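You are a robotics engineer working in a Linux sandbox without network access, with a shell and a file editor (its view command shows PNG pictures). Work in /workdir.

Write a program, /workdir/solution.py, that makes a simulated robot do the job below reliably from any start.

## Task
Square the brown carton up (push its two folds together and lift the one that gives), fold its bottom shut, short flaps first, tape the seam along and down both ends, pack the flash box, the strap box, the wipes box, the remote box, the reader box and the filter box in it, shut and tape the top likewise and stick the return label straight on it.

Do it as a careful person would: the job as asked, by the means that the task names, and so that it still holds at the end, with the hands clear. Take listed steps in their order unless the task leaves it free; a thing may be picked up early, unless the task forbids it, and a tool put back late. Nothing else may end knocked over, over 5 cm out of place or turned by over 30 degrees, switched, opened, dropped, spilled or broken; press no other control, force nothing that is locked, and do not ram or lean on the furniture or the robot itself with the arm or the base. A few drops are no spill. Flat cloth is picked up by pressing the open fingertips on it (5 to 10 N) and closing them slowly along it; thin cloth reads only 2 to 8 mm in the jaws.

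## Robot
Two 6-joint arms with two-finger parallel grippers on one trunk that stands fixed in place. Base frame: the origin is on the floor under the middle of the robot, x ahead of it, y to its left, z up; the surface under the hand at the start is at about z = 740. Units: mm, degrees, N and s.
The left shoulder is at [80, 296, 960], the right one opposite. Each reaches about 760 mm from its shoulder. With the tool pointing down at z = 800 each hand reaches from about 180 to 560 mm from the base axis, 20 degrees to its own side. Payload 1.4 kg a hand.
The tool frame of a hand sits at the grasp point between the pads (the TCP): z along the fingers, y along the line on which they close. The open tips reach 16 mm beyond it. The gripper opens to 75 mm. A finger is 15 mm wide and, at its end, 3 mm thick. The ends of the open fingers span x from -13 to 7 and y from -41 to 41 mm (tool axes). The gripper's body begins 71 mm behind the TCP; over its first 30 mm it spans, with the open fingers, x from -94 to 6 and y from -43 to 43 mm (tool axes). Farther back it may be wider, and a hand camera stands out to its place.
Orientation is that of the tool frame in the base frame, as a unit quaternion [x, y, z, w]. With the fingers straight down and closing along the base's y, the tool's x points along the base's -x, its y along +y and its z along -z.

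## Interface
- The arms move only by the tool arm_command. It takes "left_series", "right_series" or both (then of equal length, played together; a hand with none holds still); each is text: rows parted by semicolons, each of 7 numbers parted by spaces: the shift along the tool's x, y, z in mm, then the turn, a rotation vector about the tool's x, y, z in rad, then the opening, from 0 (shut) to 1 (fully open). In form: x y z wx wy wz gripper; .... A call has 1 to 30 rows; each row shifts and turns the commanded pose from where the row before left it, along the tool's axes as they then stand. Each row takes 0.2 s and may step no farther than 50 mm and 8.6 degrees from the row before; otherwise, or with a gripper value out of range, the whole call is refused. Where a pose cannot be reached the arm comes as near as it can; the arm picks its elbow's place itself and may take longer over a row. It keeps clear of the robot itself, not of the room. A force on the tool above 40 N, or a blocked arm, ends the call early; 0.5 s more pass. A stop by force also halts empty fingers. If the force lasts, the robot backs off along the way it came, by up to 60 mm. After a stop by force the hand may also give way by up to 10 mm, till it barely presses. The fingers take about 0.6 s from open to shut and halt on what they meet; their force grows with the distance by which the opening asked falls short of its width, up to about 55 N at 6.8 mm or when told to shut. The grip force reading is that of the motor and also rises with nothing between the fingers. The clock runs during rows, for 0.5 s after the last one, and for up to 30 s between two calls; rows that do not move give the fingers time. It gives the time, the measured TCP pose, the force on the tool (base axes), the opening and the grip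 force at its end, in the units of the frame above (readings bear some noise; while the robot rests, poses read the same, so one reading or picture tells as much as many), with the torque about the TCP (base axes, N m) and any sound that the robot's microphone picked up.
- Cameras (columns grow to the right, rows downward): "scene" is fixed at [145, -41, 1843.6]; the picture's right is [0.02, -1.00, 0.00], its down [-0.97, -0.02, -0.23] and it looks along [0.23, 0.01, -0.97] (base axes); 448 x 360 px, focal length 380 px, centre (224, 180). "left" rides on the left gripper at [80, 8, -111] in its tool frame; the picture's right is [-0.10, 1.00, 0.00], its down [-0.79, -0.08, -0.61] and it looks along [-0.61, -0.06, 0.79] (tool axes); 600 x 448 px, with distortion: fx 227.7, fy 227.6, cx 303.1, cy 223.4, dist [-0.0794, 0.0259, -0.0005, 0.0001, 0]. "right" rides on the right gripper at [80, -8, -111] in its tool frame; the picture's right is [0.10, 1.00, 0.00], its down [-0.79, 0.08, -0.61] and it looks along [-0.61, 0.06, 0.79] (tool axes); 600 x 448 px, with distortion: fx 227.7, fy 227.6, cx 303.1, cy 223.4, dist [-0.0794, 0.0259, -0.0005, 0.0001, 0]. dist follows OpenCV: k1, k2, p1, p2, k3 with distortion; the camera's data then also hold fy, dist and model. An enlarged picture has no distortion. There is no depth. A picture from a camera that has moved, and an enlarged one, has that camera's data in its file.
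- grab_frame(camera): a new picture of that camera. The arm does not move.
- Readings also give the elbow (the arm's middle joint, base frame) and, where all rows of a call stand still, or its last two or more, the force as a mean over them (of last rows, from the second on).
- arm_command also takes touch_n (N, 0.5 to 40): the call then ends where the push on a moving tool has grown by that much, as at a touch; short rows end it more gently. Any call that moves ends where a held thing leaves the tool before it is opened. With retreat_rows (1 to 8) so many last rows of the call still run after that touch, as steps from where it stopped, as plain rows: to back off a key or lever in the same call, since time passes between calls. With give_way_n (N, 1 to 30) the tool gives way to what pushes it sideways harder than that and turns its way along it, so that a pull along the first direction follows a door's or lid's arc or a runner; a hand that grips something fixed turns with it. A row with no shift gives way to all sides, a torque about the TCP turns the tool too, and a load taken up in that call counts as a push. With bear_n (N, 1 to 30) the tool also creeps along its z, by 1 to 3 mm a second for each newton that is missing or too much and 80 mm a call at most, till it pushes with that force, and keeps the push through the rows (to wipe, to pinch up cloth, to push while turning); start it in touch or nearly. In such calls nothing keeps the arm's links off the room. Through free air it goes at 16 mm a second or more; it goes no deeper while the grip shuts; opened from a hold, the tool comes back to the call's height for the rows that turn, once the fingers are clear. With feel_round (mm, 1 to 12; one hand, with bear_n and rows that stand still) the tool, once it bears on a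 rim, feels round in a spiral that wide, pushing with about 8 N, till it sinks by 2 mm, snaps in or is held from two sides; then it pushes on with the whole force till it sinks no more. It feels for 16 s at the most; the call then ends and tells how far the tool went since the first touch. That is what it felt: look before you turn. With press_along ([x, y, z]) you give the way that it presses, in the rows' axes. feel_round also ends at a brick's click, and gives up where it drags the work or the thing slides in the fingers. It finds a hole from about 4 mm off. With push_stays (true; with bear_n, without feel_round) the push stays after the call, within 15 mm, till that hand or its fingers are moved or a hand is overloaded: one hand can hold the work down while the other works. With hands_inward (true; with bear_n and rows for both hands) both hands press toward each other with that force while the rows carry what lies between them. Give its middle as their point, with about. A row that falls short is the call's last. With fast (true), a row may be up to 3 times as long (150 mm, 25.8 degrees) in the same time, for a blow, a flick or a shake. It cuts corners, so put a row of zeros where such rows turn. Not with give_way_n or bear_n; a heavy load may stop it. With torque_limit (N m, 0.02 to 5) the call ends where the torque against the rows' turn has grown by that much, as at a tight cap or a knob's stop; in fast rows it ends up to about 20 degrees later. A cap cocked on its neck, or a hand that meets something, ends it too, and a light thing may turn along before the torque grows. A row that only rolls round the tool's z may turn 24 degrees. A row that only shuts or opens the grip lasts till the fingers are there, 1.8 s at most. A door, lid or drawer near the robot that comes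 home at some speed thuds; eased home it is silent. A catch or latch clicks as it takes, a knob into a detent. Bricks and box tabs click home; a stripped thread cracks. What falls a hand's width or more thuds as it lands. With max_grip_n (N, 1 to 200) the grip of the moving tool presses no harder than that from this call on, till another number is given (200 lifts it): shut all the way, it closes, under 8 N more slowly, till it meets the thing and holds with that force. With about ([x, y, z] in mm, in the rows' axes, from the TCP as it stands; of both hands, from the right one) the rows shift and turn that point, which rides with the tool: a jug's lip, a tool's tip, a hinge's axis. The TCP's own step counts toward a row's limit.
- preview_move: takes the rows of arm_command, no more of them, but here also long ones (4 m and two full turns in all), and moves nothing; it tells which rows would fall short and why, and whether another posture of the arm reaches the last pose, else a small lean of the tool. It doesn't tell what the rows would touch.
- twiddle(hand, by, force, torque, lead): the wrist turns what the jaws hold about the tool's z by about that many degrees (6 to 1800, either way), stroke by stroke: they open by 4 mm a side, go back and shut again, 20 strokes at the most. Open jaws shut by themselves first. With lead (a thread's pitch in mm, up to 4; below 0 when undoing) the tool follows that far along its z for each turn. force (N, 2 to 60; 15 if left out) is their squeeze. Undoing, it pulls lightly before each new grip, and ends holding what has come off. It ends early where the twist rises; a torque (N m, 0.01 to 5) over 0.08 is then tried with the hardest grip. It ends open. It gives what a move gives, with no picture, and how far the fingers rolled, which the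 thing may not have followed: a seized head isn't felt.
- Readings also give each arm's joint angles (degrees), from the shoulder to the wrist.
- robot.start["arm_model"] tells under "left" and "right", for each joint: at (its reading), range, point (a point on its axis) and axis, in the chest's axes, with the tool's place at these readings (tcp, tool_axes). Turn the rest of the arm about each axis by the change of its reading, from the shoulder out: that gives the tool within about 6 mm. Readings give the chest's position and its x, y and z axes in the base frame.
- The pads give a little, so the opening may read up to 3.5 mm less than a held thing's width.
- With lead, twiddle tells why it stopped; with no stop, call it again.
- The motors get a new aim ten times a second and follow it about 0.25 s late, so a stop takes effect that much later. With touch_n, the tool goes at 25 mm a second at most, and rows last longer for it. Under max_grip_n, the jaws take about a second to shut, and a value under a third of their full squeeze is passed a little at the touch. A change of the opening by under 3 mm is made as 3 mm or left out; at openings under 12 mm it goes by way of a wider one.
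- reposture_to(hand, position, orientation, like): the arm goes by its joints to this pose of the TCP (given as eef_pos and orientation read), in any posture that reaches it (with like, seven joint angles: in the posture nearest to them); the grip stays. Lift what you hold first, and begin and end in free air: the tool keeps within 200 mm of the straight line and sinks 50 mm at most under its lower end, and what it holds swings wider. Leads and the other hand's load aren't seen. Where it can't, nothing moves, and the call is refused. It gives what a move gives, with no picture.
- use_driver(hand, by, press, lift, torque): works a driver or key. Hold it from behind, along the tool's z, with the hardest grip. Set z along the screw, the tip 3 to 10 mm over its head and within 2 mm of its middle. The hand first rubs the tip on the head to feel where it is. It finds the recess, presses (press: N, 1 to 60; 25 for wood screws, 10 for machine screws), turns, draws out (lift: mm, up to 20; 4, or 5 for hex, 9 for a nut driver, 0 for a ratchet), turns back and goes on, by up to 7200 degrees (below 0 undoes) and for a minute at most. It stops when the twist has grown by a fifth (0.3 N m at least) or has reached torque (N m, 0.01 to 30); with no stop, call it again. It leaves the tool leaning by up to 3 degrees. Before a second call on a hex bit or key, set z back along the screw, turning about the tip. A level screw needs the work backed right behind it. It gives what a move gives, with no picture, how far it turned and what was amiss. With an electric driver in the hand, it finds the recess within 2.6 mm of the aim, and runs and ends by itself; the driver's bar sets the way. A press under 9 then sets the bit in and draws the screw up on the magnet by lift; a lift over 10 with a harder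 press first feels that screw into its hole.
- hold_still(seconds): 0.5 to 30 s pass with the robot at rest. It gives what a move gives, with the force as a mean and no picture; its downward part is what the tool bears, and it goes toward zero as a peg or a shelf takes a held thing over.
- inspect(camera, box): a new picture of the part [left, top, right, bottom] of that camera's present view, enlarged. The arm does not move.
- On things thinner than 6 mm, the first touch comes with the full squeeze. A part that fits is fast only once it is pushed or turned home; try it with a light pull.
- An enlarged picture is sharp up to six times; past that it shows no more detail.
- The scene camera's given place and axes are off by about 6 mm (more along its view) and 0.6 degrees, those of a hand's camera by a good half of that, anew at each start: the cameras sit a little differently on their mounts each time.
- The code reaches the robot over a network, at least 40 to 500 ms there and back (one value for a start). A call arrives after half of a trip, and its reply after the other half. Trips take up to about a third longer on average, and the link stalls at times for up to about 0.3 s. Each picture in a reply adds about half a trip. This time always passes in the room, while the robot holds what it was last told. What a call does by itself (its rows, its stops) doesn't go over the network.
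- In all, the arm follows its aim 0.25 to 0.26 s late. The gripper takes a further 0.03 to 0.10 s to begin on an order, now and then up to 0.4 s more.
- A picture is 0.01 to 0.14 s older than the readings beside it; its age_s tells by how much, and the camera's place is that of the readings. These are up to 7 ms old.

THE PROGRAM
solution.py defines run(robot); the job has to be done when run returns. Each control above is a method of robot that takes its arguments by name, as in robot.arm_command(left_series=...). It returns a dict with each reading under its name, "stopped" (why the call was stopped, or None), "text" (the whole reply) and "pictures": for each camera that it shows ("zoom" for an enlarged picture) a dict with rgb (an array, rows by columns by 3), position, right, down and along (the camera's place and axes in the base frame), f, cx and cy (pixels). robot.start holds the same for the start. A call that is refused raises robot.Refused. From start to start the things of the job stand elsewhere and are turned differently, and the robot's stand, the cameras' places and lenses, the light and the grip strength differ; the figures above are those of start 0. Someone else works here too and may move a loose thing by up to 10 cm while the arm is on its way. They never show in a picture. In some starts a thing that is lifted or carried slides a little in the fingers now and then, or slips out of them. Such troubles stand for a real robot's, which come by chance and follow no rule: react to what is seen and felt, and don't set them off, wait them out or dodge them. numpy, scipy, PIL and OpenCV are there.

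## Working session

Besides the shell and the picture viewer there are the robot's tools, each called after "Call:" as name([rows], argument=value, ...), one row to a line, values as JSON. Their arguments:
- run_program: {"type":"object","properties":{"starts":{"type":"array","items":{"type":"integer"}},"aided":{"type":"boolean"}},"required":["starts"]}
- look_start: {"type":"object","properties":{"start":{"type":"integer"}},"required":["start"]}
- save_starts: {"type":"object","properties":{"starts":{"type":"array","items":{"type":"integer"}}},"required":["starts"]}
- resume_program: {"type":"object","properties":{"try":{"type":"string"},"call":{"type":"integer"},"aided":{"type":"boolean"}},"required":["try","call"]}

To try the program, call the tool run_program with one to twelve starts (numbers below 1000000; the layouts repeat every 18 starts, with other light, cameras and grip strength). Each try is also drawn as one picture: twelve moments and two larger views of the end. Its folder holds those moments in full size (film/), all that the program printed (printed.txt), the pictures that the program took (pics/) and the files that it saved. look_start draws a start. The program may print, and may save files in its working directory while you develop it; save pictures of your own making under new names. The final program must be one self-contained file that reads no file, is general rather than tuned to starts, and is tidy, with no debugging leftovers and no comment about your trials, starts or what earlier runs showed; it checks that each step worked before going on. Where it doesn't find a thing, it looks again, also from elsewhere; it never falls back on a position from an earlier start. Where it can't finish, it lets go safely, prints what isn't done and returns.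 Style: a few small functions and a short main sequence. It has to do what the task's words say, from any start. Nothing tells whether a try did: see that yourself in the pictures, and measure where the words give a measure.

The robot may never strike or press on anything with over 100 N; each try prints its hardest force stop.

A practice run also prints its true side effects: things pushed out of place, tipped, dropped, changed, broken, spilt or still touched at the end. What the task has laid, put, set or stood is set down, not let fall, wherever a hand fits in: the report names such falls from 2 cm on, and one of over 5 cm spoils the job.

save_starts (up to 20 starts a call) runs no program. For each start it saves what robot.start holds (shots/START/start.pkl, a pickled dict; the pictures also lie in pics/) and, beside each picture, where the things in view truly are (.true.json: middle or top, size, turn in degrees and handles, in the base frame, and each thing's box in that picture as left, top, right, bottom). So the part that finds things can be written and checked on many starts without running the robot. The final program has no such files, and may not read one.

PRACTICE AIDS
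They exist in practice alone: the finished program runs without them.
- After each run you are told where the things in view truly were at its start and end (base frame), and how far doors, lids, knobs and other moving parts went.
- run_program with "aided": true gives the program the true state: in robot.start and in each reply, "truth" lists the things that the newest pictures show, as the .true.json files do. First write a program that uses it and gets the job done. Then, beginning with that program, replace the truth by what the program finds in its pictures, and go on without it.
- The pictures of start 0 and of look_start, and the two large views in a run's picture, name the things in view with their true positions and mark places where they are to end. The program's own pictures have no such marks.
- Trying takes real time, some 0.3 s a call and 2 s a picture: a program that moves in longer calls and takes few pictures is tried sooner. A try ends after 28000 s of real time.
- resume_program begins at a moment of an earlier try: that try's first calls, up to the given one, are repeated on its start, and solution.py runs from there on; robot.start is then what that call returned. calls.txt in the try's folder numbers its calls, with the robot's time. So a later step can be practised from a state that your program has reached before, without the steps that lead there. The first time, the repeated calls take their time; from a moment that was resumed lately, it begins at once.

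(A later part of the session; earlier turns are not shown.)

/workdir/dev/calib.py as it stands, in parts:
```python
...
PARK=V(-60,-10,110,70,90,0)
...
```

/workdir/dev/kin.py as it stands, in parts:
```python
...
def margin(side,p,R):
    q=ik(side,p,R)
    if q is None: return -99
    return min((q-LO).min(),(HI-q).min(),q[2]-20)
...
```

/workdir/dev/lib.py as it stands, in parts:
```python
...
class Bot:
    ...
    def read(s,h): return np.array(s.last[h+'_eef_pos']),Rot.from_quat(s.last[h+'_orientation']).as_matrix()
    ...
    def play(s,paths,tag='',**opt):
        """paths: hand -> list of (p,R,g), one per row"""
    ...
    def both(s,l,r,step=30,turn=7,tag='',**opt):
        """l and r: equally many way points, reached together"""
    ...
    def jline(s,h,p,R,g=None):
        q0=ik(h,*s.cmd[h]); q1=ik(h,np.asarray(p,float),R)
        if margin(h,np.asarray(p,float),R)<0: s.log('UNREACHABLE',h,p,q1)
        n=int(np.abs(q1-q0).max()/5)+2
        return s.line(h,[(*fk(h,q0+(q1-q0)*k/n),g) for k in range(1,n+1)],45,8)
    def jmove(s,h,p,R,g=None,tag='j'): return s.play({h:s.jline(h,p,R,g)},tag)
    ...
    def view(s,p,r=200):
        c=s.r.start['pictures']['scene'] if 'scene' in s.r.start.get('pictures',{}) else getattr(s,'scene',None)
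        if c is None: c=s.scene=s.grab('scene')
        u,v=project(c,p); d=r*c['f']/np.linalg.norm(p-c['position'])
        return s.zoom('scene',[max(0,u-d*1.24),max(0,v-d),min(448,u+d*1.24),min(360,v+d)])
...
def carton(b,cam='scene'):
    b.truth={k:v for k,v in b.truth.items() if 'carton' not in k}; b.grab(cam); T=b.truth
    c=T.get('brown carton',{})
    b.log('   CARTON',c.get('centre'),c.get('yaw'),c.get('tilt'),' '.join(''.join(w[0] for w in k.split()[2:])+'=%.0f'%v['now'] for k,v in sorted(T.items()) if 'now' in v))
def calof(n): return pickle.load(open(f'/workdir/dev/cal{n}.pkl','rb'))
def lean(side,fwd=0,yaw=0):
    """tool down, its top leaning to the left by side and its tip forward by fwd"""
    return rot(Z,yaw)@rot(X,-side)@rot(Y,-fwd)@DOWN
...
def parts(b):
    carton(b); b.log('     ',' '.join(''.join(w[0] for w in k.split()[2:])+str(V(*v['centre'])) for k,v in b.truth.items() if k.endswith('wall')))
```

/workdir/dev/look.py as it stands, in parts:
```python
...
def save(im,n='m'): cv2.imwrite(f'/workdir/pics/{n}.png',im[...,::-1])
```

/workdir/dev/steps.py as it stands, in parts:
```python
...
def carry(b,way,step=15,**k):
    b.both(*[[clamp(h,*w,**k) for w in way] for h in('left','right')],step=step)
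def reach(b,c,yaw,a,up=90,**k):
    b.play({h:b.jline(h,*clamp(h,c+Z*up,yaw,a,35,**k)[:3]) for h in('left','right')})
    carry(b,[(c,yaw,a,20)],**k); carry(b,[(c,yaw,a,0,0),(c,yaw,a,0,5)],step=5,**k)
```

Call:
resume_program(try="037_start0", call=35, aided=true)

```text
start 0: the program ran to its end; ended at 73 s after 16 calls; force stops 0; side effects: none; picture: runs/038_start0/film.png
truly, at the start (base frame, mm): brown carton middle [400.0, 5.0, 742.0], turned -90.0 degrees; flash box middle [530.0, 314.0, 764.0], turned -90.0 degrees; brown carton inside top [355.0, 5.0, 818.0], turned -90.0 degrees; strap box middle [530.0, 224.0, 760.0], turned -90.0 degrees; wipes box middle [325.0, 314.0, 758.0], turned -90.0 degrees; remote box middle [317.0, 224.0, 757.0], turned -90.0 degrees; reader box middle [420.0, 224.0, 755.0], turned -90.0 degrees; filter box middle [425.0, 314.0, 754.0], turned -90.0 degrees; return label middle [474.0, -510.0, 815.0], turned -90.0 degrees; brown carton front bottom flap middle [311.0, 5.0, 742.0], turned to 0.0 degrees (shut 90.0, open 0.0); brown carton left bottom flap middle [315.0, 40.0, 748.0], turned to 0.0 degrees (shut 90.0, open 0.0); brown carton back bottom flap middle [311.0, -145.0, 751.0], turned to 0.0 degrees (shut 90.0, open 0.0); brown carton left wall middle [400.0, 40.0, 748.0], turned to 2.0 degrees (shut 90.0, open 0.0); brown carton back wall middle [400.0, -145.0, 751.0], turned to 178.0 degrees (shut 90.0, open 0.0); loan tray middle [425.0, 270.0, 746.0], turned -90.0 degrees; brown carton front top flap middle [489.0, 5.0, 742.0], turned to 0.0 degrees (shut 90.0, open 0.0)
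truly, at the end (base frame, mm): brown carton middle [412.0, -31.0, 742.0], turned -90.0 degrees; flash box middle [530.0, 314.0, 764.0], turned -90.0 degrees; brown carton inside top [367.0, -31.0, 818.0], turned -90.0 degrees; strap box middle [530.0, 224.0, 760.0], turned -90.0 degrees; wipes box middle [325.0, 314.0, 758.0], turned -90.0 degrees; remote box middle [317.0, 224.0, 757.0], turned -90.0 degrees; reader box middle [430.0, 218.0, 755.0], turned -90.0 degrees; filter box middle [425.0, 314.0, 754.0], turned -90.0 degrees; return label middle [474.0, -510.0, 815.0], turned -90.0 degrees; brown carton right wall middle [412.0, -144.0, 819.0], turned to 88.8 degrees (shut 90.0, open 0.0); brown carton left wall middle [412.0, 79.0, 819.0], turned to 88.8 degrees (shut 90.0, open 0.0); brown carton right bottom flap middle [327.0, -144.0, 818.0], turned to -0.0 degrees (shut 90.0, open 0.0); brown carton left bottom flap middle [327.0, 80.0, 819.0], turned to 0.0 degrees (shut 90.0, open 0.0); brown carton right top flap middle [497.0, -144.0, 818.0], turned to -0.0 degrees (shut 90.0, open 0.0); brown carton left top flap middle [497.0, 79.0, 819.0], turned to 0.0 degrees (shut 90.0, open 0.0); brown carton back wall middle [412.0, -34.0, 895.0], turned to 91.2 degrees (shut 90.0, open 0.0)
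truly, parts that move: brown carton front bottom flap turns from 90 (shut) to 0 (open) degrees: 0 at the start, 0 to 0.4 on the way, 0.4 at the end; brown carton left bottom flap turns from 90 (shut) to 0 (open) degrees: 0 at the start, 0 to 0 on the way, 0 at the end; brown carton back bottom flap turns from 90 (shut) to 0 (open) degrees: 0 at the start, 0 to 0 on the way, 0 at the end; brown carton left wall turns from 90 (shut) to 0 (open) degrees: 2 at the start, 2 to 135 on the way, 88.8 at the end; brown carton back wall turns from 90 (shut) to 0 (open) degrees: 178 at the start, 45 to 178 on the way, 91.2 at the end; brown carton front top flap turns from 90 (shut) to 0 (open) degrees: 0 at the start, 0 to 0 on the way, 0 at the end; brown carton left top flap turns from 90 (shut) to 0 (open) degrees: 0 at the start, 0 to 0 on the way, 0 at the end; brown carton back top flap turns from 90 (shut) to 0 (open) degrees: 0 at the start, 0 to 0 on the way, 0 at the end
```

```bash
cd /workdir; W=200 tools/l 160 | grep -v "CLIP\|^ .w\["| cut -c1-130; tools/pm.py -k scenez -c 2 -s 1
```

```text
/workdir/runs/038_start0
resumed from /workdir/runs/037_start0/state.pk 35
#36 t=49.4 r tip[376.2 -189.9 965.] e[-1.4 2.3 -1.8] r[0.3 0.2 0.4] F[0.9 -0.1 -0.1] w63.9 q[2 -2 114 44 61 18] 
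#37 t=55.2 l tip[409.4 111.7 904.] e[0.1 1.6 -0.9] r[0.3 -0.2 0.] F[0. -0.8 0.1] w63.9 q[7 20 154 -61 52 100] 
#37 t=55.2 r tip[431.1 -191.6 905.1] e[0.8 -0.2 0.3] r[-0.2 0.2 0.1] F[0.3 0.9 0.4] w63.9 q[-12 21 140 -31 28 78] 
#38 t=57.4 l tip[414.2 95.2 827.8] e[3.6 0.2 12.2] r[-0.4 -2.9 -0.4] F[-1.6 -0.1 7.4] w63.2 q[10 49 149 -88 55 101] 
#38 t=57.4 r tip[445.3 -178.2 844.4] e[15.3 -2. 28.] r[-1.2 -9.6 1.1] F[-4.3 -1.3 11.7] w63.2 q[-10 42 139 -63 28 81] 
#39 t=59.8 l tip[411.2 74.3 817.5] e[-0.5 -0.8 2.4] r[-0.5 -0.3 -0.3] F[-0.6 5.9 2.] w63.9 q[15 50 148 -87 59 104] 
#39 t=59.8 r tip[442.6 -159.9 835.9] e[14.1 -3.4 19.8] r[-0.4 -6.7 0.] F[0.7 -9.7 6.1] w63.6 q[-6 44 141 -67 32 86] 
 CARTON [418.0, -47.0, 742.0] -84.0 0 btf=0 bw=90 lbf=0 ltf=0 lw=90 rbf=-0 rtf=-0
[9, 31]
[21, 26]
[19, 28]
[19, 28]
[18, 28]
[18, 28]
[18, 28]
[18, 28]
[18, 23]
[18, 11]
#43 t=64.3 l tip[399.7 98.4 888.] e[-2.8 2. -5.6] r[1.4 -0.2 -0.3] F[-2.8 6.4 0.1] w63.9 q[8 16 132 3 46 102] 
#43 t=64.3 r tip[404.8 -138. 894.9] e[2. -1.8 1.] r[-0.4 -1.2 -0.2] F[-1.1 -5.8 0.3] w63.9 q[-1 16 131 11 41 93] 
 CARTON [410.0, -32.0, 742.0] -88.0 0 bw=86 lbf=0 ltf=0 lw=94 rbf=-0 rtf=-0 rw=94
#45 t=67.5 l tip[398.7 92.3 910.9] e[1.5 -3.2 16.3] r[-2.7 -0.6 0.8] F[-2.1 4.7 3.9] w63.9 q[6 38 93 70 36 102] 
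#45 t=67.5 r tip[402.8 -133.9 909.7] e[5.4 1.7 15.3] r[1.9 -1.4 -1.1] F[0.4 -5.2 3.4] w63.9 q[-1 39 92 76 39 93] 
 CARTON [412.0, -31.0, 742.0] -90.0 0 bw=87 lbf=0 ltf=0 lw=93 rbf=-0 rtf=-0 rw=93
#47 t=70.0 l tip[407.8 91.8 909.1] e[10.1 -2.6 47.4] r[-7.7 -1.2 2.7] F[-3.5 11.3 11.9] w63.2 q[5 40 93 67 31 101] 
#47 t=70.0 r tip[411.3 -133.5 907.6] e[13.3 1. 46.2] r[6.5 -1.7 -3.7] F[-2.3 -10.7 12.] w63.2 q[-2 41 92 74 34 92] 
 CARTON [412.0, -31.0, 744.0] -90.0 3 bw=87 lbf=0 ltf=0 lw=93 rbf=-0 rtf=-0 rw=93
#49 t=72.3 l tip[395.9 119.2 861.7] e[-1. -1.9 1.5] r[0.1 0. -0.] F[0.6 -0.3 -0.5] w63.9 q[3 44 94 67 40 98] 
#49 t=72.3 r tip[395.9 -159.1 862.7] e[-0.8 1.9 2.4] r[0.3 0.9 -0.2] F[0.3 -0.6 0.3] w63.9 q[-5 46 92 74 43 89] 
 CARTON [412.0, -31.0, 742.0] -90.0 0 bw=91 lbf=0 ltf=0 lw=89 rbf=-0 rtf=-0 rw=89
/workdir/runs/038_start0 (896, 360) 2
```

View /workdir/pics/m.png

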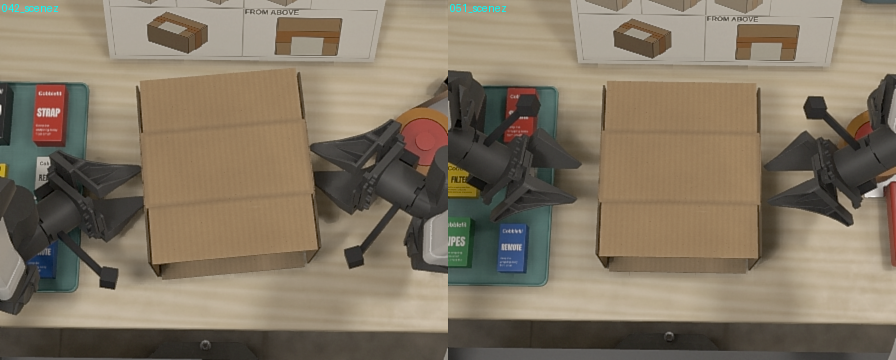

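```bash
cd /workdir; ls runs/038*/film; python3 -c "
from PIL import Image
i=Image.open('runs/038_start0/film.png'); print(i.size); i.crop((0,0,1280,600)).save('pics/m.png')"
```

```text
00_0s.png
01_5s.png
02_16s.png
03_23s.png
04_36s.png
05_43s.png
06_55s.png
07_60s.png
08_65s.png
09_68s.png
10_73s.png
11_73s.png
(1280, 1000)
```

View /workdir/pics/m.png

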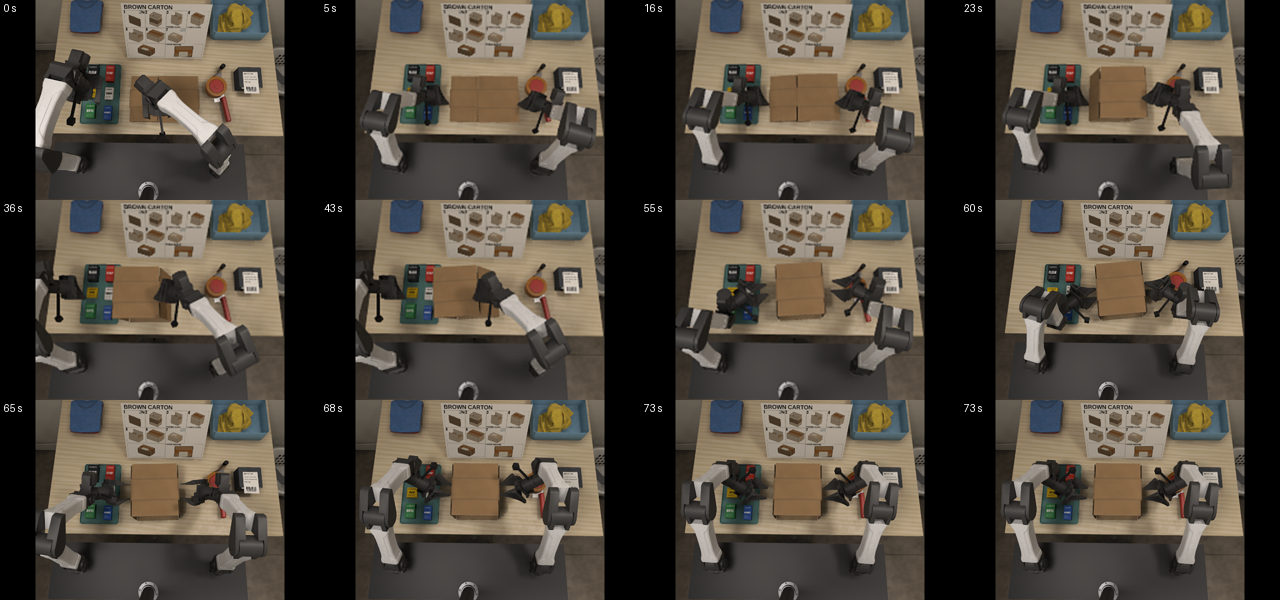

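```bash
cd /workdir; cat > dev/exp.py <<'E'
from steps import *
def run(robot):
    b=Bot(robot)
    b.go('right',(V(370,-200,980),lean(-30,20),.85))
    c=V(414,-37,830)
    reach(b,c,4,20,side=45); parts(b)
    for z in(10,25,50): carry(b,[(c+Z*z,4,20,0,5)],side=45); parts(b)
    for a in(0,-25): carry(b,[(c+Z*70,4,a,0,5)],side=45); parts(b)
E
```

```text
(no output)
```

Call:
resume_program(try="037_start0", call=35, aided=true)

```text
start 0: the program ran to its end; ended at 67 s after 15 calls; force stops 0; side effects: rt carton right is still touched; rt carton back is still touched; picture: runs/039_start0/film.png
truly, at the start (base frame, mm): brown carton middle [400.0, 5.0, 742.0], turned -90.0 degrees; flash box middle [530.0, 314.0, 764.0], turned -90.0 degrees; brown carton inside top [355.0, 5.0, 818.0], turned -90.0 degrees; strap box middle [530.0, 224.0, 760.0], turned -90.0 degrees; wipes box middle [325.0, 314.0, 758.0], turned -90.0 degrees; remote box middle [317.0, 224.0, 757.0], turned -90.0 degrees; reader box middle [420.0, 224.0, 755.0], turned -90.0 degrees; filter box middle [425.0, 314.0, 754.0], turned -90.0 degrees; return label middle [474.0, -510.0, 815.0], turned -90.0 degrees; brown carton front bottom flap middle [311.0, 5.0, 742.0], turned to 0.0 degrees (shut 90.0, open 0.0); brown carton left bottom flap middle [315.0, 40.0, 748.0], turned to 0.0 degrees (shut 90.0, open 0.0); brown carton back bottom flap middle [311.0, -145.0, 751.0], turned to 0.0 degrees (shut 90.0, open 0.0); brown carton left wall middle [400.0, 40.0, 748.0], turned to 2.0 degrees (shut 90.0, open 0.0); brown carton back wall middle [400.0, -145.0, 751.0], turned to 178.0 degrees (shut 90.0, open 0.0); loan tray middle [425.0, 270.0, 746.0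], turned -90.0 degrees; brown carton front top flap middle [489.0, 5.0, 742.0], turned to 0.0 degrees (shut 90.0, open 0.0)
truly, at the end (base frame, mm): flash box middle [530.0, 314.0, 764.0], turned -90.0 degrees; brown carton inside top [370.0, -39.0, 819.0], turned -86.0 degrees; strap box middle [530.0, 224.0, 760.0], turned -90.0 degrees; wipes box middle [325.0, 314.0, 758.0], turned -90.0 degrees; remote box middle [317.0, 224.0, 757.0], turned -90.0 degrees; reader box middle [420.0, 224.0, 755.0], turned -90.0 degrees; filter box middle [425.0, 314.0, 754.0], turned -90.0 degrees; return label middle [474.0, -510.0, 815.0], turned -90.0 degrees; brown carton right wall middle [422.0, -150.0, 819.0], turned to 87.9 degrees (shut 90.0, open 0.0); brown carton left wall middle [406.0, 74.0, 819.0], turned to 87.9 degrees (shut 90.0, open 0.0); brown carton back wall middle [414.0, -41.0, 895.0], turned to 92.1 degrees (shut 90.0, open 0.0); brown carton right top flap middle [507.0, -143.0, 818.0], turned to -0.0 degrees (shut 90.0, open 0.0); brown carton left top flap middle [491.0, 80.0, 819.0], turned to 0.0 degrees (shut 90.0, open 0.0); brown carton left bottom flap middle [321.0, 67.0, 819.0], turned to 0.0 degrees (shut 90.0, open 0.0); brown carton right bottom flap middle [338.0, -156.0, 818.0], turned to -0.0 degrees (shut 90.0, open 0.0); brown carton back top flap middle [503.0, -34.0, 895.0], turned to 0.0 degrees (shut 90.0, open 0.0)
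truly, parts that move: brown carton front bottom flap turns from 90 (shut) to 0 (open) degrees: 0 at the start, 0 to 0.4 on the way, 0.4 at the end; brown carton left bottom flap turns from 90 (shut) to 0 (open) degrees: 0 at the start, 0 to 0 on the way, 0 at the end; brown carton back bottom flap turns from 90 (shut) to 0 (open) degrees: 0 at the start, 0 to 0 on the way, 0 at the end; brown carton left wall turns from 90 (shut) to 0 (open) degrees: 2 at the start, 2 to 88.8 on the way, 87.9 at the end; brown carton back wall turns from 90 (shut) to 0 (open) degrees: 178 at the start, 90 to 178 on the way, 92.1 at the end; brown carton front top flap turns from 90 (shut) to 0 (open) degrees: 0 at the start, 0 to 0 on the way, 0 at the end; brown carton right bottom flap turns from 90 (shut) to 0 (open) degrees: -0 at the start, -0 to -0 on the way, -0 at the end; brown carton right wall turns from 90 (shut) to 0 (open) degrees: 90 at the start, 87.9 to 90 on the way, 87.9 at the end
```

```bash
cd /workdir; W=200 tools/l 160 | grep -v "CLIP\|^ .w\["| cut -c1-130
```

```text
/workdir/runs/039_start0
resumed from /workdir/runs/037_start0/state.pk 35
#36 t=49.5 r tip[375.6 -191.5 962.9] e[-2. 0.8 -3.9] r[0.4 0.7 -0.1] F[-1.7 0.8 -1.5] w63.9 q[2 -2 115 44 62 18] 
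#37 t=55.2 l tip[404.7 115.9 911.8] e[-0.8 1.6 -2.1] r[0.4 0.1 -0.4] F[-0.7 -0.6 1.1] w63.9 q[6 10 131 11 49 105] 
#37 t=55.2 r tip[425.9 -187.4 915.] e[-0.8 0.6 1.1] r[-0.4 -0.2 0.3] F[0. 1. 0.4] w63.9 q[-9 21 113 39 41 76] 
#38 t=57.4 l tip[407.4 100.6 825.3] e[0.8 1.3 1.3] r[0.1 -0.3 -0.6] F[-0.9 -0.4 -0.2] w63.9 q[8 28 135 -13 50 108] 
#38 t=57.4 r tip[427.8 -173.1 826.1] e[2.1 -0.1 2.1] r[0. -0.1 -0.] F[0.3 -0.8 0.9] w63.9 q[-7 34 119 17 41 80] 
#39 t=59.3 l tip[407. 81.8 823.1] e[-1.1 2.4 -0.9] r[0.3 -0.2 -0.3] F[0. 6.3 1.3] w63.9 q[12 28 135 -16 52 112] 
#39 t=59.3 r tip[425. -154.2 821.5] e[0.7 -1.1 -2.5] r[-0.3 -0.2 0.1] F[1.1 -7.5 -0.2] w63.9 q[-4 33 122 12 42 84] 
 CARTON [415.0, -37.0, 742.0] -85.0 0 bw=91 lbf=0 ltf=0 lw=89 rbf=-0 rtf=-0 rw=89
#41 t=60.6 l tip[405.9 81.8 829.6] e[-2.1 2.4 -4.3] r[0.5 -0.1 -0.3] F[-1.2 6.1 0.] w63.9 q[12 27 135 -14 52 112] 
#41 t=60.6 r tip[425. -154.6 830.3] e[0.6 -1.5 -3.6] r[-0.3 -0.4 0.] F[-0.2 -5.3 -1.7] w63.9 q[-4 32 122 13 42 84] 
 CARTON [415.0, -37.0, 742.0] -85.0 0 bw=92 lbf=0 ltf=0 lw=88 rbf=-0 rtf=-0 rw=88
#43 t=61.8 l tip[405.5 82. 844.7] e[-2.6 2.6 -4.2] r[0.5 -0.2 -0.3] F[-0.9 6. -1.1] w63.9 q[12 23 135 -11 52 112] 
#43 t=61.8 r tip[424.8 -154.3 844.7] e[0.4 -1.2 -4.2] r[-0.3 -0.4 0.] F[1.2 -6.7 -0.9] w63.9 q[-4 29 121 16 42 84] 
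 CARTON [415.0, -36.0, 742.0] -85.0 0 bw=92 lbf=0 ltf=0 lw=88 rbf=-0 rtf=-0 rw=88
#45 t=63.2 l tip[405.5 82. 869.4] e[-2.5 2.6 -4.5] r[0.6 -0.1 -0.3] F[0.3 4.7 -0.7] w63.9 q[12 18 134 -4 52 112] 
#45 t=63.2 r tip[425.5 -154.2 869.4] e[1.1 -1.1 -4.6] r[-0.3 -0.4 0.] F[0.6 -5.5 -0.8] w63.9 q[-4 25 120 21 42 84] 
 CARTON [414.0, -36.0, 742.0] -85.0 0 bw=92 lbf=0 ltf=0 lw=88 rbf=-0 rtf=-0 rw=88
#47 t=64.9 l tip[402.9 74.7 898.4] e[-3. -4.2 4.5] r[-1.3 -0.9 -1.2] F[-2.9 2.5 0.3] w63.9 q[11 21 118 26 45 113] 
#47 t=64.9 r tip[421.2 -148.9 897.4] e[-1. 4. 3.5] r[1.3 -0.5 0.6] F[-0.3 -2.5 0.1] w63.9 q[-2 31 101 53 43 85] 
 CARTON [414.0, -36.0, 742.0] -86.0 0 bw=91 lbf=0 ltf=0 lw=89 rbf=-0 rtf=-0 rw=89
#49 t=66.7 l tip[406.4 71.7 912.8] e[2.9 -6.5 17.9] r[-3.8 -1.7 0.2] F[-2.8 4.1 4.2] w63.9 q[10 34 97 58 37 112] 
#49 t=66.7 r tip[423.4 -147. 911.4] e[3.6 5.7 16.8] r[2.5 -0.6 -1.3] F[-3.3 -4.6 4.4] w63.9 q[-2 46 78 85 44 87] 
 CARTON [414.0, -35.0, 742.0] -86.0 0 bw=92 lbf=0 ltf=0 lw=88 rbf=-0 rtf=-0 rw=88
```

```bash
cd /workdir; cat > dev/exp.py <<'E'
from steps import *
def run(robot):
    b=Bot(robot)
    b.go('right',(V(370,-200,980),lean(-30,20),0))
    c=V(414,-37,835)
    def w(h,z,out,F,side,g,at,spin):
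        s=1 if h=='left' else -1; M=rot(Z,4)
        return tip(c+Z*z+M@V(0,s*(111.5+out),0),M@rot(Y,-15)@rot(X,-s*side)@DOWN@rot(Z,spin*s),g,M@V(0,-s*F,0),at*V(1,s,1))
    H=('left','right')
    for side,g,at,spin,F in((50,0,V(-2,-3,16),0,6),(72,0,V(-2,-3,16),0,6),(72,.8,V(6,0,16),-90,6),(72,.8,V(6,0,16),-90,14)):
        b.log('TEST',side,g,at,spin,F)
        b.play({h:b.jline(h,*w(h,90,40,0,side,g,at,spin)[:3]) for h in H})
        b.both(*[[w(h,*a,side,g,at,spin) for a in((0,20,0),(0,0,0),(0,0,F))] for h in H],step=10)
        b.both(*[[w(h,25,0,F,side,g,at,spin)] for h in H],step=10); carton(b)
        b.both(*[[w(h,*a,side,g,at,spin) for a in((0,0,F),(0,0,0),(0,30,0),(90,40,0))] for h in H],step=10)
E
```

```text
(no output)
```

Call:
resume_program(try="037_start0", call=35, aided=true)

```text
start 0: the program ran to its end; ended at 100 s after 21 calls; force stops 0; side effects: none; picture: runs/040_start0/film.png
truly, at the start (base frame, mm): brown carton middle [400.0, 5.0, 742.0], turned -90.0 degrees; flash box middle [530.0, 314.0, 764.0], turned -90.0 degrees; brown carton inside top [355.0, 5.0, 818.0], turned -90.0 degrees; strap box middle [530.0, 224.0, 760.0], turned -90.0 degrees; wipes box middle [325.0, 314.0, 758.0], turned -90.0 degrees; remote box middle [317.0, 224.0, 757.0], turned -90.0 degrees; reader box middle [420.0, 224.0, 755.0], turned -90.0 degrees; filter box middle [425.0, 314.0, 754.0], turned -90.0 degrees; return label middle [474.0, -510.0, 815.0], turned -90.0 degrees; brown carton front bottom flap middle [311.0, 5.0, 742.0], turned to 0.0 degrees (shut 90.0, open 0.0); brown carton left bottom flap middle [315.0, 40.0, 748.0], turned to 0.0 degrees (shut 90.0, open 0.0); brown carton back bottom flap middle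 [311.0, -145.0, 751.0], turned to 0.0 degrees (shut 90.0, open 0.0); brown carton left wall middle [400.0, 40.0, 748.0], turned to 2.0 degrees (shut 90.0, open 0.0); brown carton back wall middle [400.0, -145.0, 751.0], turned to 178.0 degrees (shut 90.0, open 0.0); loan tray middle [425.0, 270.0, 746.0], turned -90.0 degrees; brown carton front top flap middle [489.0, 5.0, 742.0], turned to 0.0 degrees (shut 90.0, open 0.0)
truly, at the end (base frame, mm): flash box middle [535.0, 329.0, 764.0], turned -95.0 degrees; strap box middle [528.0, 240.0, 760.0], turned -95.0 degrees; wipes box middle [331.0, 347.0, 758.0], turned -95.0 degrees; remote box middle [316.0, 258.0, 757.0], turned -95.0 degrees; reader box middle [424.0, 253.0, 755.0], turned -94.0 degrees; filter box middle [431.0, 339.0, 754.0], turned -95.0 degrees; return label middle [474.0, -510.0, 815.0], turned -90.0 degrees; brown carton right wall middle [414.0, -164.0, 819.0], turned to 88.8 degrees (shut 90.0, open 0.0); brown carton left wall middle [410.0, 59.0, 819.0], turned to 88.8 degrees (shut 90.0, open 0.0); brown carton right top flap middle [499.0, -163.0, 818.0], turned to -0.0 degrees (shut 90.0, open 0.0); brown carton left bottom flap middle [325.0, 58.0, 819.0], turned to -0.0 degrees (shut 90.0, open 0.0); brown carton right bottom flap middle [329.0, -166.0, 818.0], turned to -0.0 degrees (shut 90.0, open 0.0); brown carton left top flap middle [495.0, 61.0, 819.0], turned to -0.0 degrees (shut 90.0, open 0.0); brown carton back wall middle [412.0, -54.0, 895.0], turned to 91.2 degrees (shut 90.0, open 0.0); brown carton back top flap middle [501.0, -52.0, 895.0], turned to 0.0 degrees (shut 90.0, open 0.0); brown carton back bottom flap middle [323.0, -55.0, 895.0], turned to 0.0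 degrees (shut 90.0, open 0.0)
truly, parts that move: brown carton front bottom flap turns from 90 (shut) to 0 (open) degrees: 0 at the start, 0 to 0.4 on the way, 0.4 at the end; brown carton left bottom flap turns from 90 (shut) to 0 (open) degrees: 0 at the start, 0 to 0 on the way, -0 at the end; brown carton back bottom flap turns from 90 (shut) to 0 (open) degrees: 0 at the start, 0 to 0 on the way, 0 at the end; brown carton left wall turns from 90 (shut) to 0 (open) degrees: 2 at the start, 2 to 131.7 on the way, 88.8 at the end; brown carton back wall turns from 90 (shut) to 0 (open) degrees: 178 at the start, 48.3 to 178 on the way, 91.2 at the end; brown carton front top flap turns from 90 (shut) to 0 (open) degrees: 0 at the start, 0 to 0 on the way, 0 at the end; brown carton right bottom flap turns from 90 (shut) to 0 (open) degrees: -0 at the start, -0 to -0 on the way, -0 at the end; brown carton right wall turns from 90 (shut) to 0 (open) degrees: 90 at the start, 64.8 to 131.7 on the way, 88.8 at the end
```

```bash
cd /workdir; W=200 tools/l 160 | grep -v "CLIP\|^ .w\["| cut -c1-100 | grep -B4 "CARTON\|TEST" | grep -v "w.*q\[.*\] $XX" | grep "CARTON\|TEST\|F\[-\?[0-9.]* -\?\([5-9]\|1[0-9]\)"
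```

```text
TEST 50 0 [-2. -3. 16.] 0 6
#38 t=55.3 l tip[405. 76.1 832.1] e[-1.8 0.7 -0.1] r[-0.3 0.2 -0.4] F[-2.2 6. -0.8] w0.0 q[14 28 122
#38 t=55.3 r tip[422.5 -149.1 830.9] e[-0.1 0.2 -1.3] r[0.4 0.5 -0.1] F[0.9 -7. -0.3] w0.0 q[1 34 10
#39 t=56.6 l tip[402.1 76.7 850.8] e[-4.5 1.3 -6.2] r[0.2 1.2 -0.4] F[-0.3 5.7 -0.5] w0.0 q[14 24 12
#39 t=56.6 r tip[422.1 -148.6 853.] e[-0.5 0.7 -4.2] r[0.2 0.5 -0.] F[2.1 -7.5 -1.] w0.0 q[1 31 107 
 CARTON [411.0, -35.0, 762.0] -85.0 1 bbf=0 bw=94 lbf=0 ltf=0 lw=86 rbf=-0 rtf=-0 rw=86
TEST 72 0 [-2. -3. 16.] 0 6
#43 t=67.1 l tip[407.1 75.6 832.5] e[0. 1.4 0.4] r[-0.3 -0.3 -0.] F[-1.4 5.7 -0.3] w0.0 q[8 40 124 -
 CARTON [407.0, -22.0, 778.0] -79.0 13 bbf=0 bw=115 lbf=0 ltf=0 lw=65 rbf=-0 rtf=-0 rw=65
TEST 72 0.8 [6. 0. 16.] -90 6
#48 t=81.4 l tip[406.7 79.4 834.6] e[-1.6 3.7 6.9] r[-0.5 -4.7 -1.6] F[-2.3 7.9 3.2] w60.5 q[6 48 12
#48 t=81.4 r tip[437.7 -158.1 858.] e[13.1 -8.7 29.8] r[3. 0. -2.4] F[-0.6 -8. 10.1] w59.8 q[-8 53 9
#49 t=82.7 l tip[406. 78.4 847.6] e[-2.4 2.5 -4.8] r[0.5 -3.5 -1.1] F[-0.3 8.1 -1.3] w60.5 q[6 43 13
#49 t=82.7 r tip[430.9 -152.2 861.3] e[6.7 -2.9 8.2] r[2.7 0.6 -1.4] F[1.3 -7.6 2.5] w59.8 q[-7 52 9
 CARTON [412.0, -33.0, 747.0] -85.0 3 btf=0 bw=91 lbf=0 ltf=0 lw=89 rbf=-0 rtf=-0 rw=89
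TEST 72 0.8 [6. 0. 16.] -90 14
#53 t=93.0 l tip[405.4 76.6 830.9] e[-2.8 0.8 3.3] r[-0. -4.3 -1.8] F[-3.4 13.6 3.2] w60.5 q[7 48 12
#53 t=93.0 r tip[431.8 -150.2 844.6] e[7.6 -0.8 16.8] r[1.5 -1.6 -0.2] F[1.3 -13.6 7.2] w59.8 q[-7 5
 CARTON [401.0, -54.0, 795.0] -86.0 27 bw=48 lbf=-0 ltf=-0 lw=132 rbf=-0 rtf=-0 rw=132
```

```bash
cd /workdir; cat > dev/exp.py <<'E'
from steps import *
def run(robot):
    b=Bot(robot,calof(0))
    b.jmove('left',*fk('left',PARK),0)
    for name,g,R,at in(('closed',0,lean(0,0),V(-2,0,17)),('open',.8,lean(0,0),V(-2,0,17)),('closed straight 45',0,lean(0,45),V(6,0,16)),('open straight 45',.8,lean(0,45),V(6,0,16)),('open straight 30',.8,lean(0,30),V(6,0,16)),('open straight 15',.8,lean(0,15),V(6,0,16)),
        ('open wedge 25',.8,lean(0,-25),V(-9,0,16)),('closed side 45',0,lean(-45,10),V(-2,-3,16)),('open side 30',.8,lean(-30,10),V(-2,-33,16))):
        P=V(390,-110,753)
        b.jmove('right',*tip(P+Z*40,R,g,at=at)[:3]); b.go('right',tip(P+Z*5,R,g,at=at)); b.go('right',tip(P,R,g,(0,0,-12),at),step=3)
        b.log('TEST',name); carton(b)
        b.go('right',tip(P+Y*30,R,g,(0,0,-12),at),step=5); carton(b)
        b.go('right',tip(P-Y*15,R,g,(0,0,-12),at),tip(P,R,g,(0,0,-12),at),tip(P,R,g,(0,0,0),at),tip(P+Z*40,R,g,(0,0,0),at),step=10)
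E
```

```text
(no output)
```

Call:
run_program(starts=[0], aided=true)

```text
start 0: the program ran to its end; ended at 105 s after 64 calls; force stops 0; side effects: none; picture: runs/041_start0/film.png
truly, at the start (base frame, mm): brown carton middle [400.0, 5.0, 742.0], turned -90.0 degrees; flash box middle [530.0, 314.0, 764.0], turned -90.0 degrees; brown carton inside top [355.0, 5.0, 818.0], turned -90.0 degrees; strap box middle [530.0, 224.0, 760.0], turned -90.0 degrees; wipes box middle [325.0, 314.0, 758.0], turned -90.0 degrees; remote box middle [317.0, 224.0, 757.0], turned -90.0 degrees; reader box middle [420.0, 224.0, 755.0], turned -90.0 degrees; filter box middle [425.0, 314.0, 754.0], turned -90.0 degrees; return label middle [474.0, -510.0, 815.0], turned -90.0 degrees; brown carton front bottom flap middle [311.0, 5.0, 742.0], turned to 0.0 degrees (shut 90.0, open 0.0); brown carton left bottom flap middle [315.0, 40.0, 748.0], turned to 0.0 degrees (shut 90.0, open 0.0); brown carton back bottom flap middle [311.0, -145.0, 751.0], turned to 0.0 degrees (shut 90.0, open 0.0); brown carton left wall middle [400.0, 40.0, 748.0], turned to 2.0 degrees (shut 90.0, open 0.0); brown carton back wall middle [400.0, -145.0, 751.0], turned to 178.0 degrees (shut 90.0, open 0.0); loan tray middle [425.0, 270.0, 746.0], turned -90.0 degrees; brown carton front top flap middle [489.0, 5.0, 742.0], turned to 0.0 degrees (shut 90.0, open 0.0)
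truly, at the end (base frame, mm): brown carton middle [401.0, 17.0, 742.0], turned -91.0 degrees; flash box middle [530.0, 314.0, 764.0], turned -90.0 degrees; brown carton inside top [357.0, 17.0, 818.0], turned -91.0 degrees; strap box middle [530.0, 224.0, 760.0], turned -90.0 degrees; wipes box middle [325.0, 314.0, 758.0], turned -90.0 degrees; remote box middle [317.0, 224.0, 757.0], turned -90.0 degrees; reader box middle [420.0, 224.0, 755.0], turned -90.0 degrees; filter box middle [425.0, 314.0, 754.0], turned -90.0 degrees; return label middle [474.0, -510.0, 815.0], turned -90.0 degrees; brown carton back wall middle [400.0, -133.0, 751.0], turned to 178.0 degrees (shut 90.0, open 0.0); brown carton back bottom flap middle [311.0, -132.0, 751.0], turned to 0.0 degrees (shut 90.0, open 0.0); brown carton back top flap middle [489.0, -134.0, 751.0], turned to 0.0 degrees (shut 90.0, open 0.0); brown carton front bottom flap middle [312.0, 18.0, 742.0], turned to 0.1 degrees (shut 90.0, open 0.0); brown carton left wall middle [401.0, 52.0, 748.0], turned to 2.0 degrees (shut 90.0, open 0.0); brown carton front top flap middle [490.0, 16.0, 742.0], turned to 0.1 degrees (shut 90.0, open 0.0); brown carton left bottom flap middle [317.0, 53.0, 748.0], turned to 0.0 degrees (shut 90.0, open 0.0)
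truly, parts that move: brown carton front bottom flap turns from 90 (shut) to 0 (open) degrees: 0 at the start, 0 to 0.1 on the way, 0.1 at the end; brown carton left bottom flap turns from 90 (shut) to 0 (open) degrees: 0 at the start, 0 to 0 on the way, 0 at the end; brown carton back bottom flap turns from 90 (shut) to 0 (open) degrees: 0 at the start, 0 to 0 on the way, 0 at the end; brown carton left wall turns from 90 (shut) to 0 (open) degrees: 2 at the start, 2 to 2 on the way, 2 at the end; brown carton back wall turns from 90 (shut) to 0 (open) degrees: 178 at the start, 178 to 178 on the way, 178 at the end; brown carton front top flap turns from 90 (shut) to 0 (open) degrees: 0 at the start, 0 to 0.1 on the way, 0.1 at the end; brown carton left top flap turns from 90 (shut) to 0 (open) degrees: 0 at the start, 0 to 0 on the way, 0 at the end; brown carton back top flap turns from 90 (shut) to 0 (open) degrees: 0 at the start, 0 to 0 on the way, 0 at the end
```

```bash
cd /workdir; W=200 tools/l 160 | grep -A3 TEST | sed 's/ -9[0-9].0 0 .*//; s/ -8[0-9].0 0 .*//; s/ w[0-9].*//; s/#.*tip//' | tr '\n' ' ' | sed 's/--/\n/g'
```

```text
TEST closed  CARTON [400.0, 5.0, 746.0] -90.0 2 bbf=0 btf=0 bw=178 fbf=0 ftf=0 lbf=0 lw=2 [387.7 -109.1 752.7] e[-2.1 -27.6 -0.3] r[-5.1 0.8 0.3] F[-0.3 -4.8 12.5]  CARTON [400.0, 5.0, 743.0] -90.0 1 bbf=0 btf=0 bw=178 fbf=0 ftf=0 lbf=0 lw=2 
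 TEST open  CARTON [400.0, 5.0, 742.0] [388. -107.6 754.5] e[-1.7 -26.4 1.5] r[-4.1 1. 0.] F[-1. -7.4 13.9]  CARTON [400.0, 6.0, 742.0] 
 TEST closed straight 45  CARTON [400.0, 6.0, 746.0] -90.0 2 bbf=0 btf=0 bw=178 fbf=0 ftf=0 lbf=0 lw=2 [396. -76.8 758.3] e[-0.4 3.1 0.3] r[0.6 -0.3 -0.1] F[-0.3 -0.7 13.]  CARTON [400.0, 6.0, 742.0] 
 TEST open straight 45  CARTON [400.0, 6.0, 742.0] [396.2 -81.6 758.6] e[-0.2 -1.5 0.5] r[-0.5 -0.3 0.1] F[-0.4 -0.1 12.]  CARTON [400.0, 6.0, 742.0] 
 TEST open straight 30  CARTON [400.0, 6.0, 742.0] [391.9 -106.5 759.5] e[-5.3 -25.1 3.5] r[-5. 1.1 -1.2] F[-1.9 -6.5 19.3]  CARTON [400.0, 6.0, 742.0] 
 TEST open straight 15  CARTON [400.0, 6.0, 742.0] [391.1 -107.5 756.9] e[-6.4 -26.1 2.9] r[-4.6 1.5 -0.5] F[-2.5 -6.9 16.4]  CARTON [400.0, 6.0, 742.0] 
 TEST open wedge 25  CARTON [400.0, 6.0, 742.0] [385.1 -95.1 754.1] e[2. -14.4 -1.] r[-1.7 0.3 1.6] F[-0.6 -4.2 11.2]  CARTON [400.0, 17.0, 742.0] 
 TEST closed side 45  CARTON [401.0, 16.0, 746.0] -91.0 2 bbf=0 btf=0 bw=178 fbf=0 ftf=0 lbf=0 lw=2 [390.1 -89.4 753.7] e[-0.2 -11.7 -0.3] r[-1.4 1.4 -1.8] F[-1.4 -6.1 15.]  CARTON [404.0, 33.0, 746.0] -91.0 2 bbf=0 btf=0 bw=178 fbf=0 ftf=0 lbf=0 lw=2 
 TEST open side 30  CARTON [401.0, 16.0, 746.0] -90.0 2 bbf=0 btf=0 bw=178 fbf=0 ftf=0 lbf=0 lw=2 [388.7 -79.5 767.1] e[-1.3 -27. -0.7] r[-5.2 1.5 -2.2] F[-1.2 -9.4 20.3]  CARTON [401.0, 16.0, 745.0] -90.0 2 bbf=0 btf=0 bw=178 fbf=0 ftf=0 lbf=0 lw=2 
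```

```bash
cd /workdir; python3 - <<'E'
s=open('dev/steps.py').read()
s=s[:s.index('EDGE=')]
s+='''H=('left','right'); S={'left':1,'right':-1}
def clamp(h,c,yaw,a,out=0,F=0,side=48,half=111.5):
    s=S[h]; M=rot(Z,yaw)
    return tip(c+M@V(0,s*(half+out),0),M@rot(Y,-a)@rot(X,-s*side)@DOWN,0,M@V(0,-s*F,0),V(-2,-3*s,16))
def carry(b,way,step=15,**k):
    b.both(*[[clamp(h,*w,**k) for w in way] for h in H],step=step)
def reach(b,c,yaw,a,up=90,**k):
    b.play({h:b.jline(h,*clamp(h,c+Z*up,yaw,a,35,**k)[:3]) for h in H})
    carry(b,[(c,yaw,a,20)],**k); carry(b,[(c,yaw,a,0,0),(c,yaw,a,0,5)],step=5,**k)
def leave(b,c,yaw,a,up=90,**k):
    carry(b,[(c,yaw,a,0,0),(c,yaw,a,25,0)],step=5,**k); carry(b,[(c+Z*up,yaw,a,35,0)],**k)
def shortflaps(b,c,yaw,zh,fwd=20):
    M=rot(Z,yaw)
    def w(h,be,r=62,lift=0):
        s=S[h]; d=V(0,-s*np.sin(be*D),np.cos(be*D)); n=V(0,s*np.cos(be*D),np.sin(be*D))
        side=np.interp(be,(0,80,150),(45,30,18)); f=np.interp(be,(0,60,150),(fwd,8,3))
        return tip(V(*c[:2],zh)+M@(V(0,s*110,0)+d*r+n*(1.5+lift)),M@rot(Y,-f)@rot(X,-s*side)@DOWN@rot(Z,90*s),0,M@(-n*(2 if be>10 and not lift else 0)))
    b.log([[int(margin(h,*w(h,be)[:2])) for be in(0,30,60,90,150)] for h in H])
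    b.play({h:b.jline(h,*w(h,0,lift=30)[:3]) for h in H})
    for bs in((0,20,40),(60,75,90),(105,120,135),(150,)):
        b.both(*[[w(h,be) for be in bs] for h in H],step=10); carton(b)
    b.both(*[[w(h,be,lift=1) for be in(130,110,90)]+[w(h,90,lift=120)] for h in H],step=10); carton(b)
'''
open('dev/steps.py','w').write(s)
E
cat > dev/exp.py <<'E'
from steps import *
def run(robot):
    b=Bot(robot)
    b.go('right',(V(370,-200,980),lean(-30,20),0))
    c=V(414,-41,820)+rot(Z,4)@V(-35,0,0)
    reach(b,c,4,35); carton(b)
    way=[(V(380,-30,860),4,25,0,5),(V(390,-10,915),0,0,0,5),(V(400,0,935),0,-28,0,5)]
    for w in way: carry(b,[w]); carton(b)
    c=V(400,0,866+35)
    carry(b,[(c,0,-28,0,5)],step=5); carton(b)
    leave(b,c,0,-28,20); parts(b); b.view(c,260)
E
```

```text
(no output)
```

Call:
resume_program(try="037_start0", call=35, aided=true)

```text
start 0: the program ran to its end; ended at 70 s after 18 calls; force stops 0; side effects: none; picture: runs/042_start0/film.png
truly, at the start (base frame, mm): brown carton middle [400.0, 5.0, 742.0], turned -90.0 degrees; flash box middle [530.0, 314.0, 764.0], turned -90.0 degrees; brown carton inside top [355.0, 5.0, 818.0], turned -90.0 degrees; strap box middle [530.0, 224.0, 760.0], turned -90.0 degrees; wipes box middle [325.0, 314.0, 758.0], turned -90.0 degrees; remote box middle [317.0, 224.0, 757.0], turned -90.0 degrees; reader box middle [420.0, 224.0, 755.0], turned -90.0 degrees; filter box middle [425.0, 314.0, 754.0], turned -90.0 degrees; return label middle [474.0, -510.0, 815.0], turned -90.0 degrees; brown carton front bottom flap middle [311.0, 5.0, 742.0], turned to 0.0 degrees (shut 90.0, open 0.0); brown carton left bottom flap middle [315.0, 40.0, 748.0], turned to 0.0 degrees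 (shut 90.0, open 0.0); brown carton back bottom flap middle [311.0, -145.0, 751.0], turned to 0.0 degrees (shut 90.0, open 0.0); brown carton left wall middle [400.0, 40.0, 748.0], turned to 2.0 degrees (shut 90.0, open 0.0); brown carton back wall middle [400.0, -145.0, 751.0], turned to 178.0 degrees (shut 90.0, open 0.0); loan tray middle [425.0, 270.0, 746.0], turned -90.0 degrees; brown carton front top flap middle [489.0, 5.0, 742.0], turned to 0.0 degrees (shut 90.0, open 0.0)
truly, at the end (base frame, mm): brown carton middle [299.0, 0.0, 866.0], turned -65.0 degrees; flash box middle [530.0, 314.0, 764.0], turned -90.0 degrees; brown carton inside top [369.0, 33.0, 911.0], turned -65.0 degrees; strap box middle [530.0, 224.0, 760.0], turned -90.0 degrees; wipes box middle [325.0, 314.0, 758.0], turned -90.0 degrees; remote box middle [317.0, 224.0, 757.0], turned -90.0 degrees; reader box middle [420.0, 224.0, 755.0], turned -90.0 degrees; filter box middle [425.0, 314.0, 754.0], turned -90.0 degrees; return label middle [474.0, -510.0, 815.0], turned -90.0 degrees; brown carton right bottom flap middle [423.0, -102.0, 951.0], turned to 1.1 degrees (shut 90.0, open 0.0); brown carton right wall middle [423.0, -102.0, 866.0], turned to 63.1 degrees (shut 90.0, open 0.0); brown carton left bottom flap middle [329.0, 99.0, 951.0], turned to 1.2 degrees (shut 90.0, open 0.0); brown carton left wall middle [329.0, 100.0, 866.0], turned to 63.1 degrees (shut 90.0, open 0.0); brown carton right top flap middle [423.0, -102.0, 782.0], turned to -0.0 degrees (shut 90.0, open 0.0); brown carton left top flap middle [329.0, 100.0, 782.0], turned to 0.0 degrees (shut 90.0, open 0.0); brown carton back bottom flap middle [452.0, -2.0, 955.0], turned to 0.0 degrees (shut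 90.0, open 0.0)
truly, parts that move: brown carton front bottom flap turns from 90 (shut) to 0 (open) degrees: 0 at the start, 0 to 0.4 on the way, 0.3 at the end; brown carton left bottom flap turns from 90 (shut) to 0 (open) degrees: 0 at the start, 0 to 1.2 on the way, 1.2 at the end; brown carton back bottom flap turns from 90 (shut) to 0 (open) degrees: 0 at the start, 0 to 0 on the way, 0 at the end; brown carton left wall turns from 90 (shut) to 0 (open) degrees: 2 at the start, 2 to 88.8 on the way, 63.1 at the end; brown carton back wall turns from 90 (shut) to 0 (open) degrees: 178 at the start, 90 to 178 on the way, 116.9 at the end; brown carton front top flap turns from 90 (shut) to 0 (open) degrees: 0 at the start, 0 to 0 on the way, 0 at the end; brown carton right bottom flap turns from 90 (shut) to 0 (open) degrees: -0 at the start, -0 to 1.1 on the way, 1.1 at the end; brown carton right wall turns from 90 (shut) to 0 (open) degrees: 90 at the start, 61 to 90 on the way, 63.1 at the end
```

```bash
cd /workdir; W=200 tools/l 160 | grep -v "^ .w\[XX"| cut -c1-130
```

```text
/workdir/runs/042_start0
resumed from /workdir/runs/037_start0/state.pk 35
#36 t=49.5 r tip[375.6 -191.5 962.9] e[-2. 0.8 -3.9] r[0.4 0.7 -0.1] F[-1.7 0.8 -1.5] w0.0 q[2 -2 115 44 62 18] 
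#37 t=53.0 l tip[369.8 104.4 904.8] e[-0.6 0.3 -2.8] r[0.3 0.1 -0.1] F[0. -0.5 1.1] w0.0 q[14 -1 141 -7 54 21] 
#37 t=53.0 r tip[390.8 -189. 909.3] e[-0.3 1.8 1.7] r[-0.3 0.2 -0.1] F[0.3 1. 0.4] w0.0 q[-6 7 127 21 36 -9] 
#38 t=55.1 l tip[371.7 89.8 818.1] e[0.2 0.7 0.5] r[0.2 -0.4 -0.2] F[-0.4 -0.1 0.5] w0.0 q[17 19 147 -35 56 24] 
#38 t=55.1 r tip[391.5 -175.3 819.3] e[1.5 0.5 1.7] r[0.1 0. 0.1] F[-0.3 -0.5 0.6] w0.0 q[-4 21 136 -5 37 -5] 
#39 t=57.2 l tip[370.1 70.8 816.6] e[-2.7 1.7 -1.] r[0.1 0.1 -0.2] F[-0.8 6.1 2.] w0.0 q[20 21 146 -36 58 26] 
#39 t=57.2 r tip[390.1 -155.3 818.3] e[1.4 0.5 0.6] r[0.4 -0.1 0.1] F[0.4 -7.1 0.7] w0.0 q[0 21 137 -11 38 0] 
 CARTON [414.0, -41.0, 742.0] -86.0 0 bbf=0 bw=92 lbf=0 ltf=0 lw=88 rbf=-0 rtf=-0 rw=88
#41 t=58.9 l tip[369. 83.1 850.3] e[-4.2 0.5 -6.8] r[0.6 0.6 -0.2] F[0.3 4.7 -0.8] w0.0 q[17 14 137 -11 53 26] 
#41 t=58.9 r tip[389.1 -143.4 855.4] e[0. -1. -1.9] r[-0.2 0.3 -0.] F[-1.1 -3.8 -1.2] w0.0 q[2 18 126 12 41 3] 
 CARTON [397.0, -32.0, 770.0] -86.0 12 bbf=0 bw=92 lbf=0 ltf=0 lw=88 rbf=-0 rtf=-0 rw=88
#43 t=60.9 l tip[386.3 103.8 910.2] e[-3.7 0.8 -1.7] r[0.8 0.3 0.1] F[-3.1 4.4 -0.7] w0.0 q[10 24 102 43 43 18] 
#43 t=60.9 r tip[391.8 -123.7 911.1] e[1.7 -1. -1.] r[-0.2 -0.4 -0.] F[-2.7 -4.3 -1.6] w0.0 q[5 24 102 47 42 13] 
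 CARTON [362.0, -12.0, 830.0] -89.0 44 bw=92 lbf=0 ltf=0 lw=88 rbf=-0 rtf=-0 rw=88
#45 t=62.8 l tip[395.5 111.7 931.9] e[-3.1 -1.1 -0.5] r[0.1 -0.1 -0.4] F[-3.3 1.9 -0.1] w0.0 q[7 47 69 85 39 13] 
#45 t=62.8 r tip[401.1 -111. 932.2] e[2.3 1.8 -0.3] r[0. -0.6 0.] F[-2.3 -1.4 0.1] w0.0 q[6 47 68 85 38 13] 
 CARTON [301.0, -3.0, 866.0] -72.0 90 bbf=0 bw=109 fbf=0 lbf=1 lw=71 rbf=1 rw=71
#47 t=65.2 l tip[397.9 102.5 906.] e[-0.8 -9.9 7.2] r[-1.9 -0.4 -0.1] F[0.2 0.9 -0.1] w0.0 q[8 49 72 79 37 14] 
#47 t=65.2 r tip[399.6 -100.1 910.] e[1. 12.1 10.9] r[2.7 0.6 -0.6] F[-0.3 -1.6 0.7] w0.0 q[7 49 72 80 35 14] 
 CARTON [299.0, 2.0, 866.0] -64.0 90 bbf=0 bw=119 lbf=1 lw=61 rbf=1 rtf=-0 rw=61
#49 t=67.8 l tip[397.5 136.6 899.6] e[-1.2 -1.2 1.2] r[0.1 -0.4 -0.1] F[-1.6 0.3 0.3] w0.0 q[4 50 71 83 40 9] 
#49 t=67.8 r tip[400.1 -136. 899.6] e[1.5 1.7 1.1] r[0.4 -0.2 0.] F[2.8 0. 0.8] w0.0 q[3 50 71 83 39 8] 
CLIPPED left [2.4 49.4 68.2 88.4 40.3 6.9]
CLIPPED right [1.2 48.8 69.1 88.2 40.3 6.5]
#50 t=69.1 l tip[401. 147.9 913.9] e[2.1 0.2 -4.5] r[-0. -1.1 0.1] F[3.4 0.5 0.] w0.0 q[2 49 69 87 40 7] 
#50 t=69.1 r tip[401.7 -145.9 912.7] e[3. 1.9 -5.7] r[-0. -0.3 -0.1] F[2.4 0.2 -0.6] w0.0 q[1 50 69 87 40 7] 
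 CARTON [299.0, 0.0, 866.0] -65.0 90 bbf=0 lbf=1 ltf=0 lw=63 rbf=1 rtf=-0 rw=63
 rw[423. -102. 866.] lw[329. 100. 866.]
```

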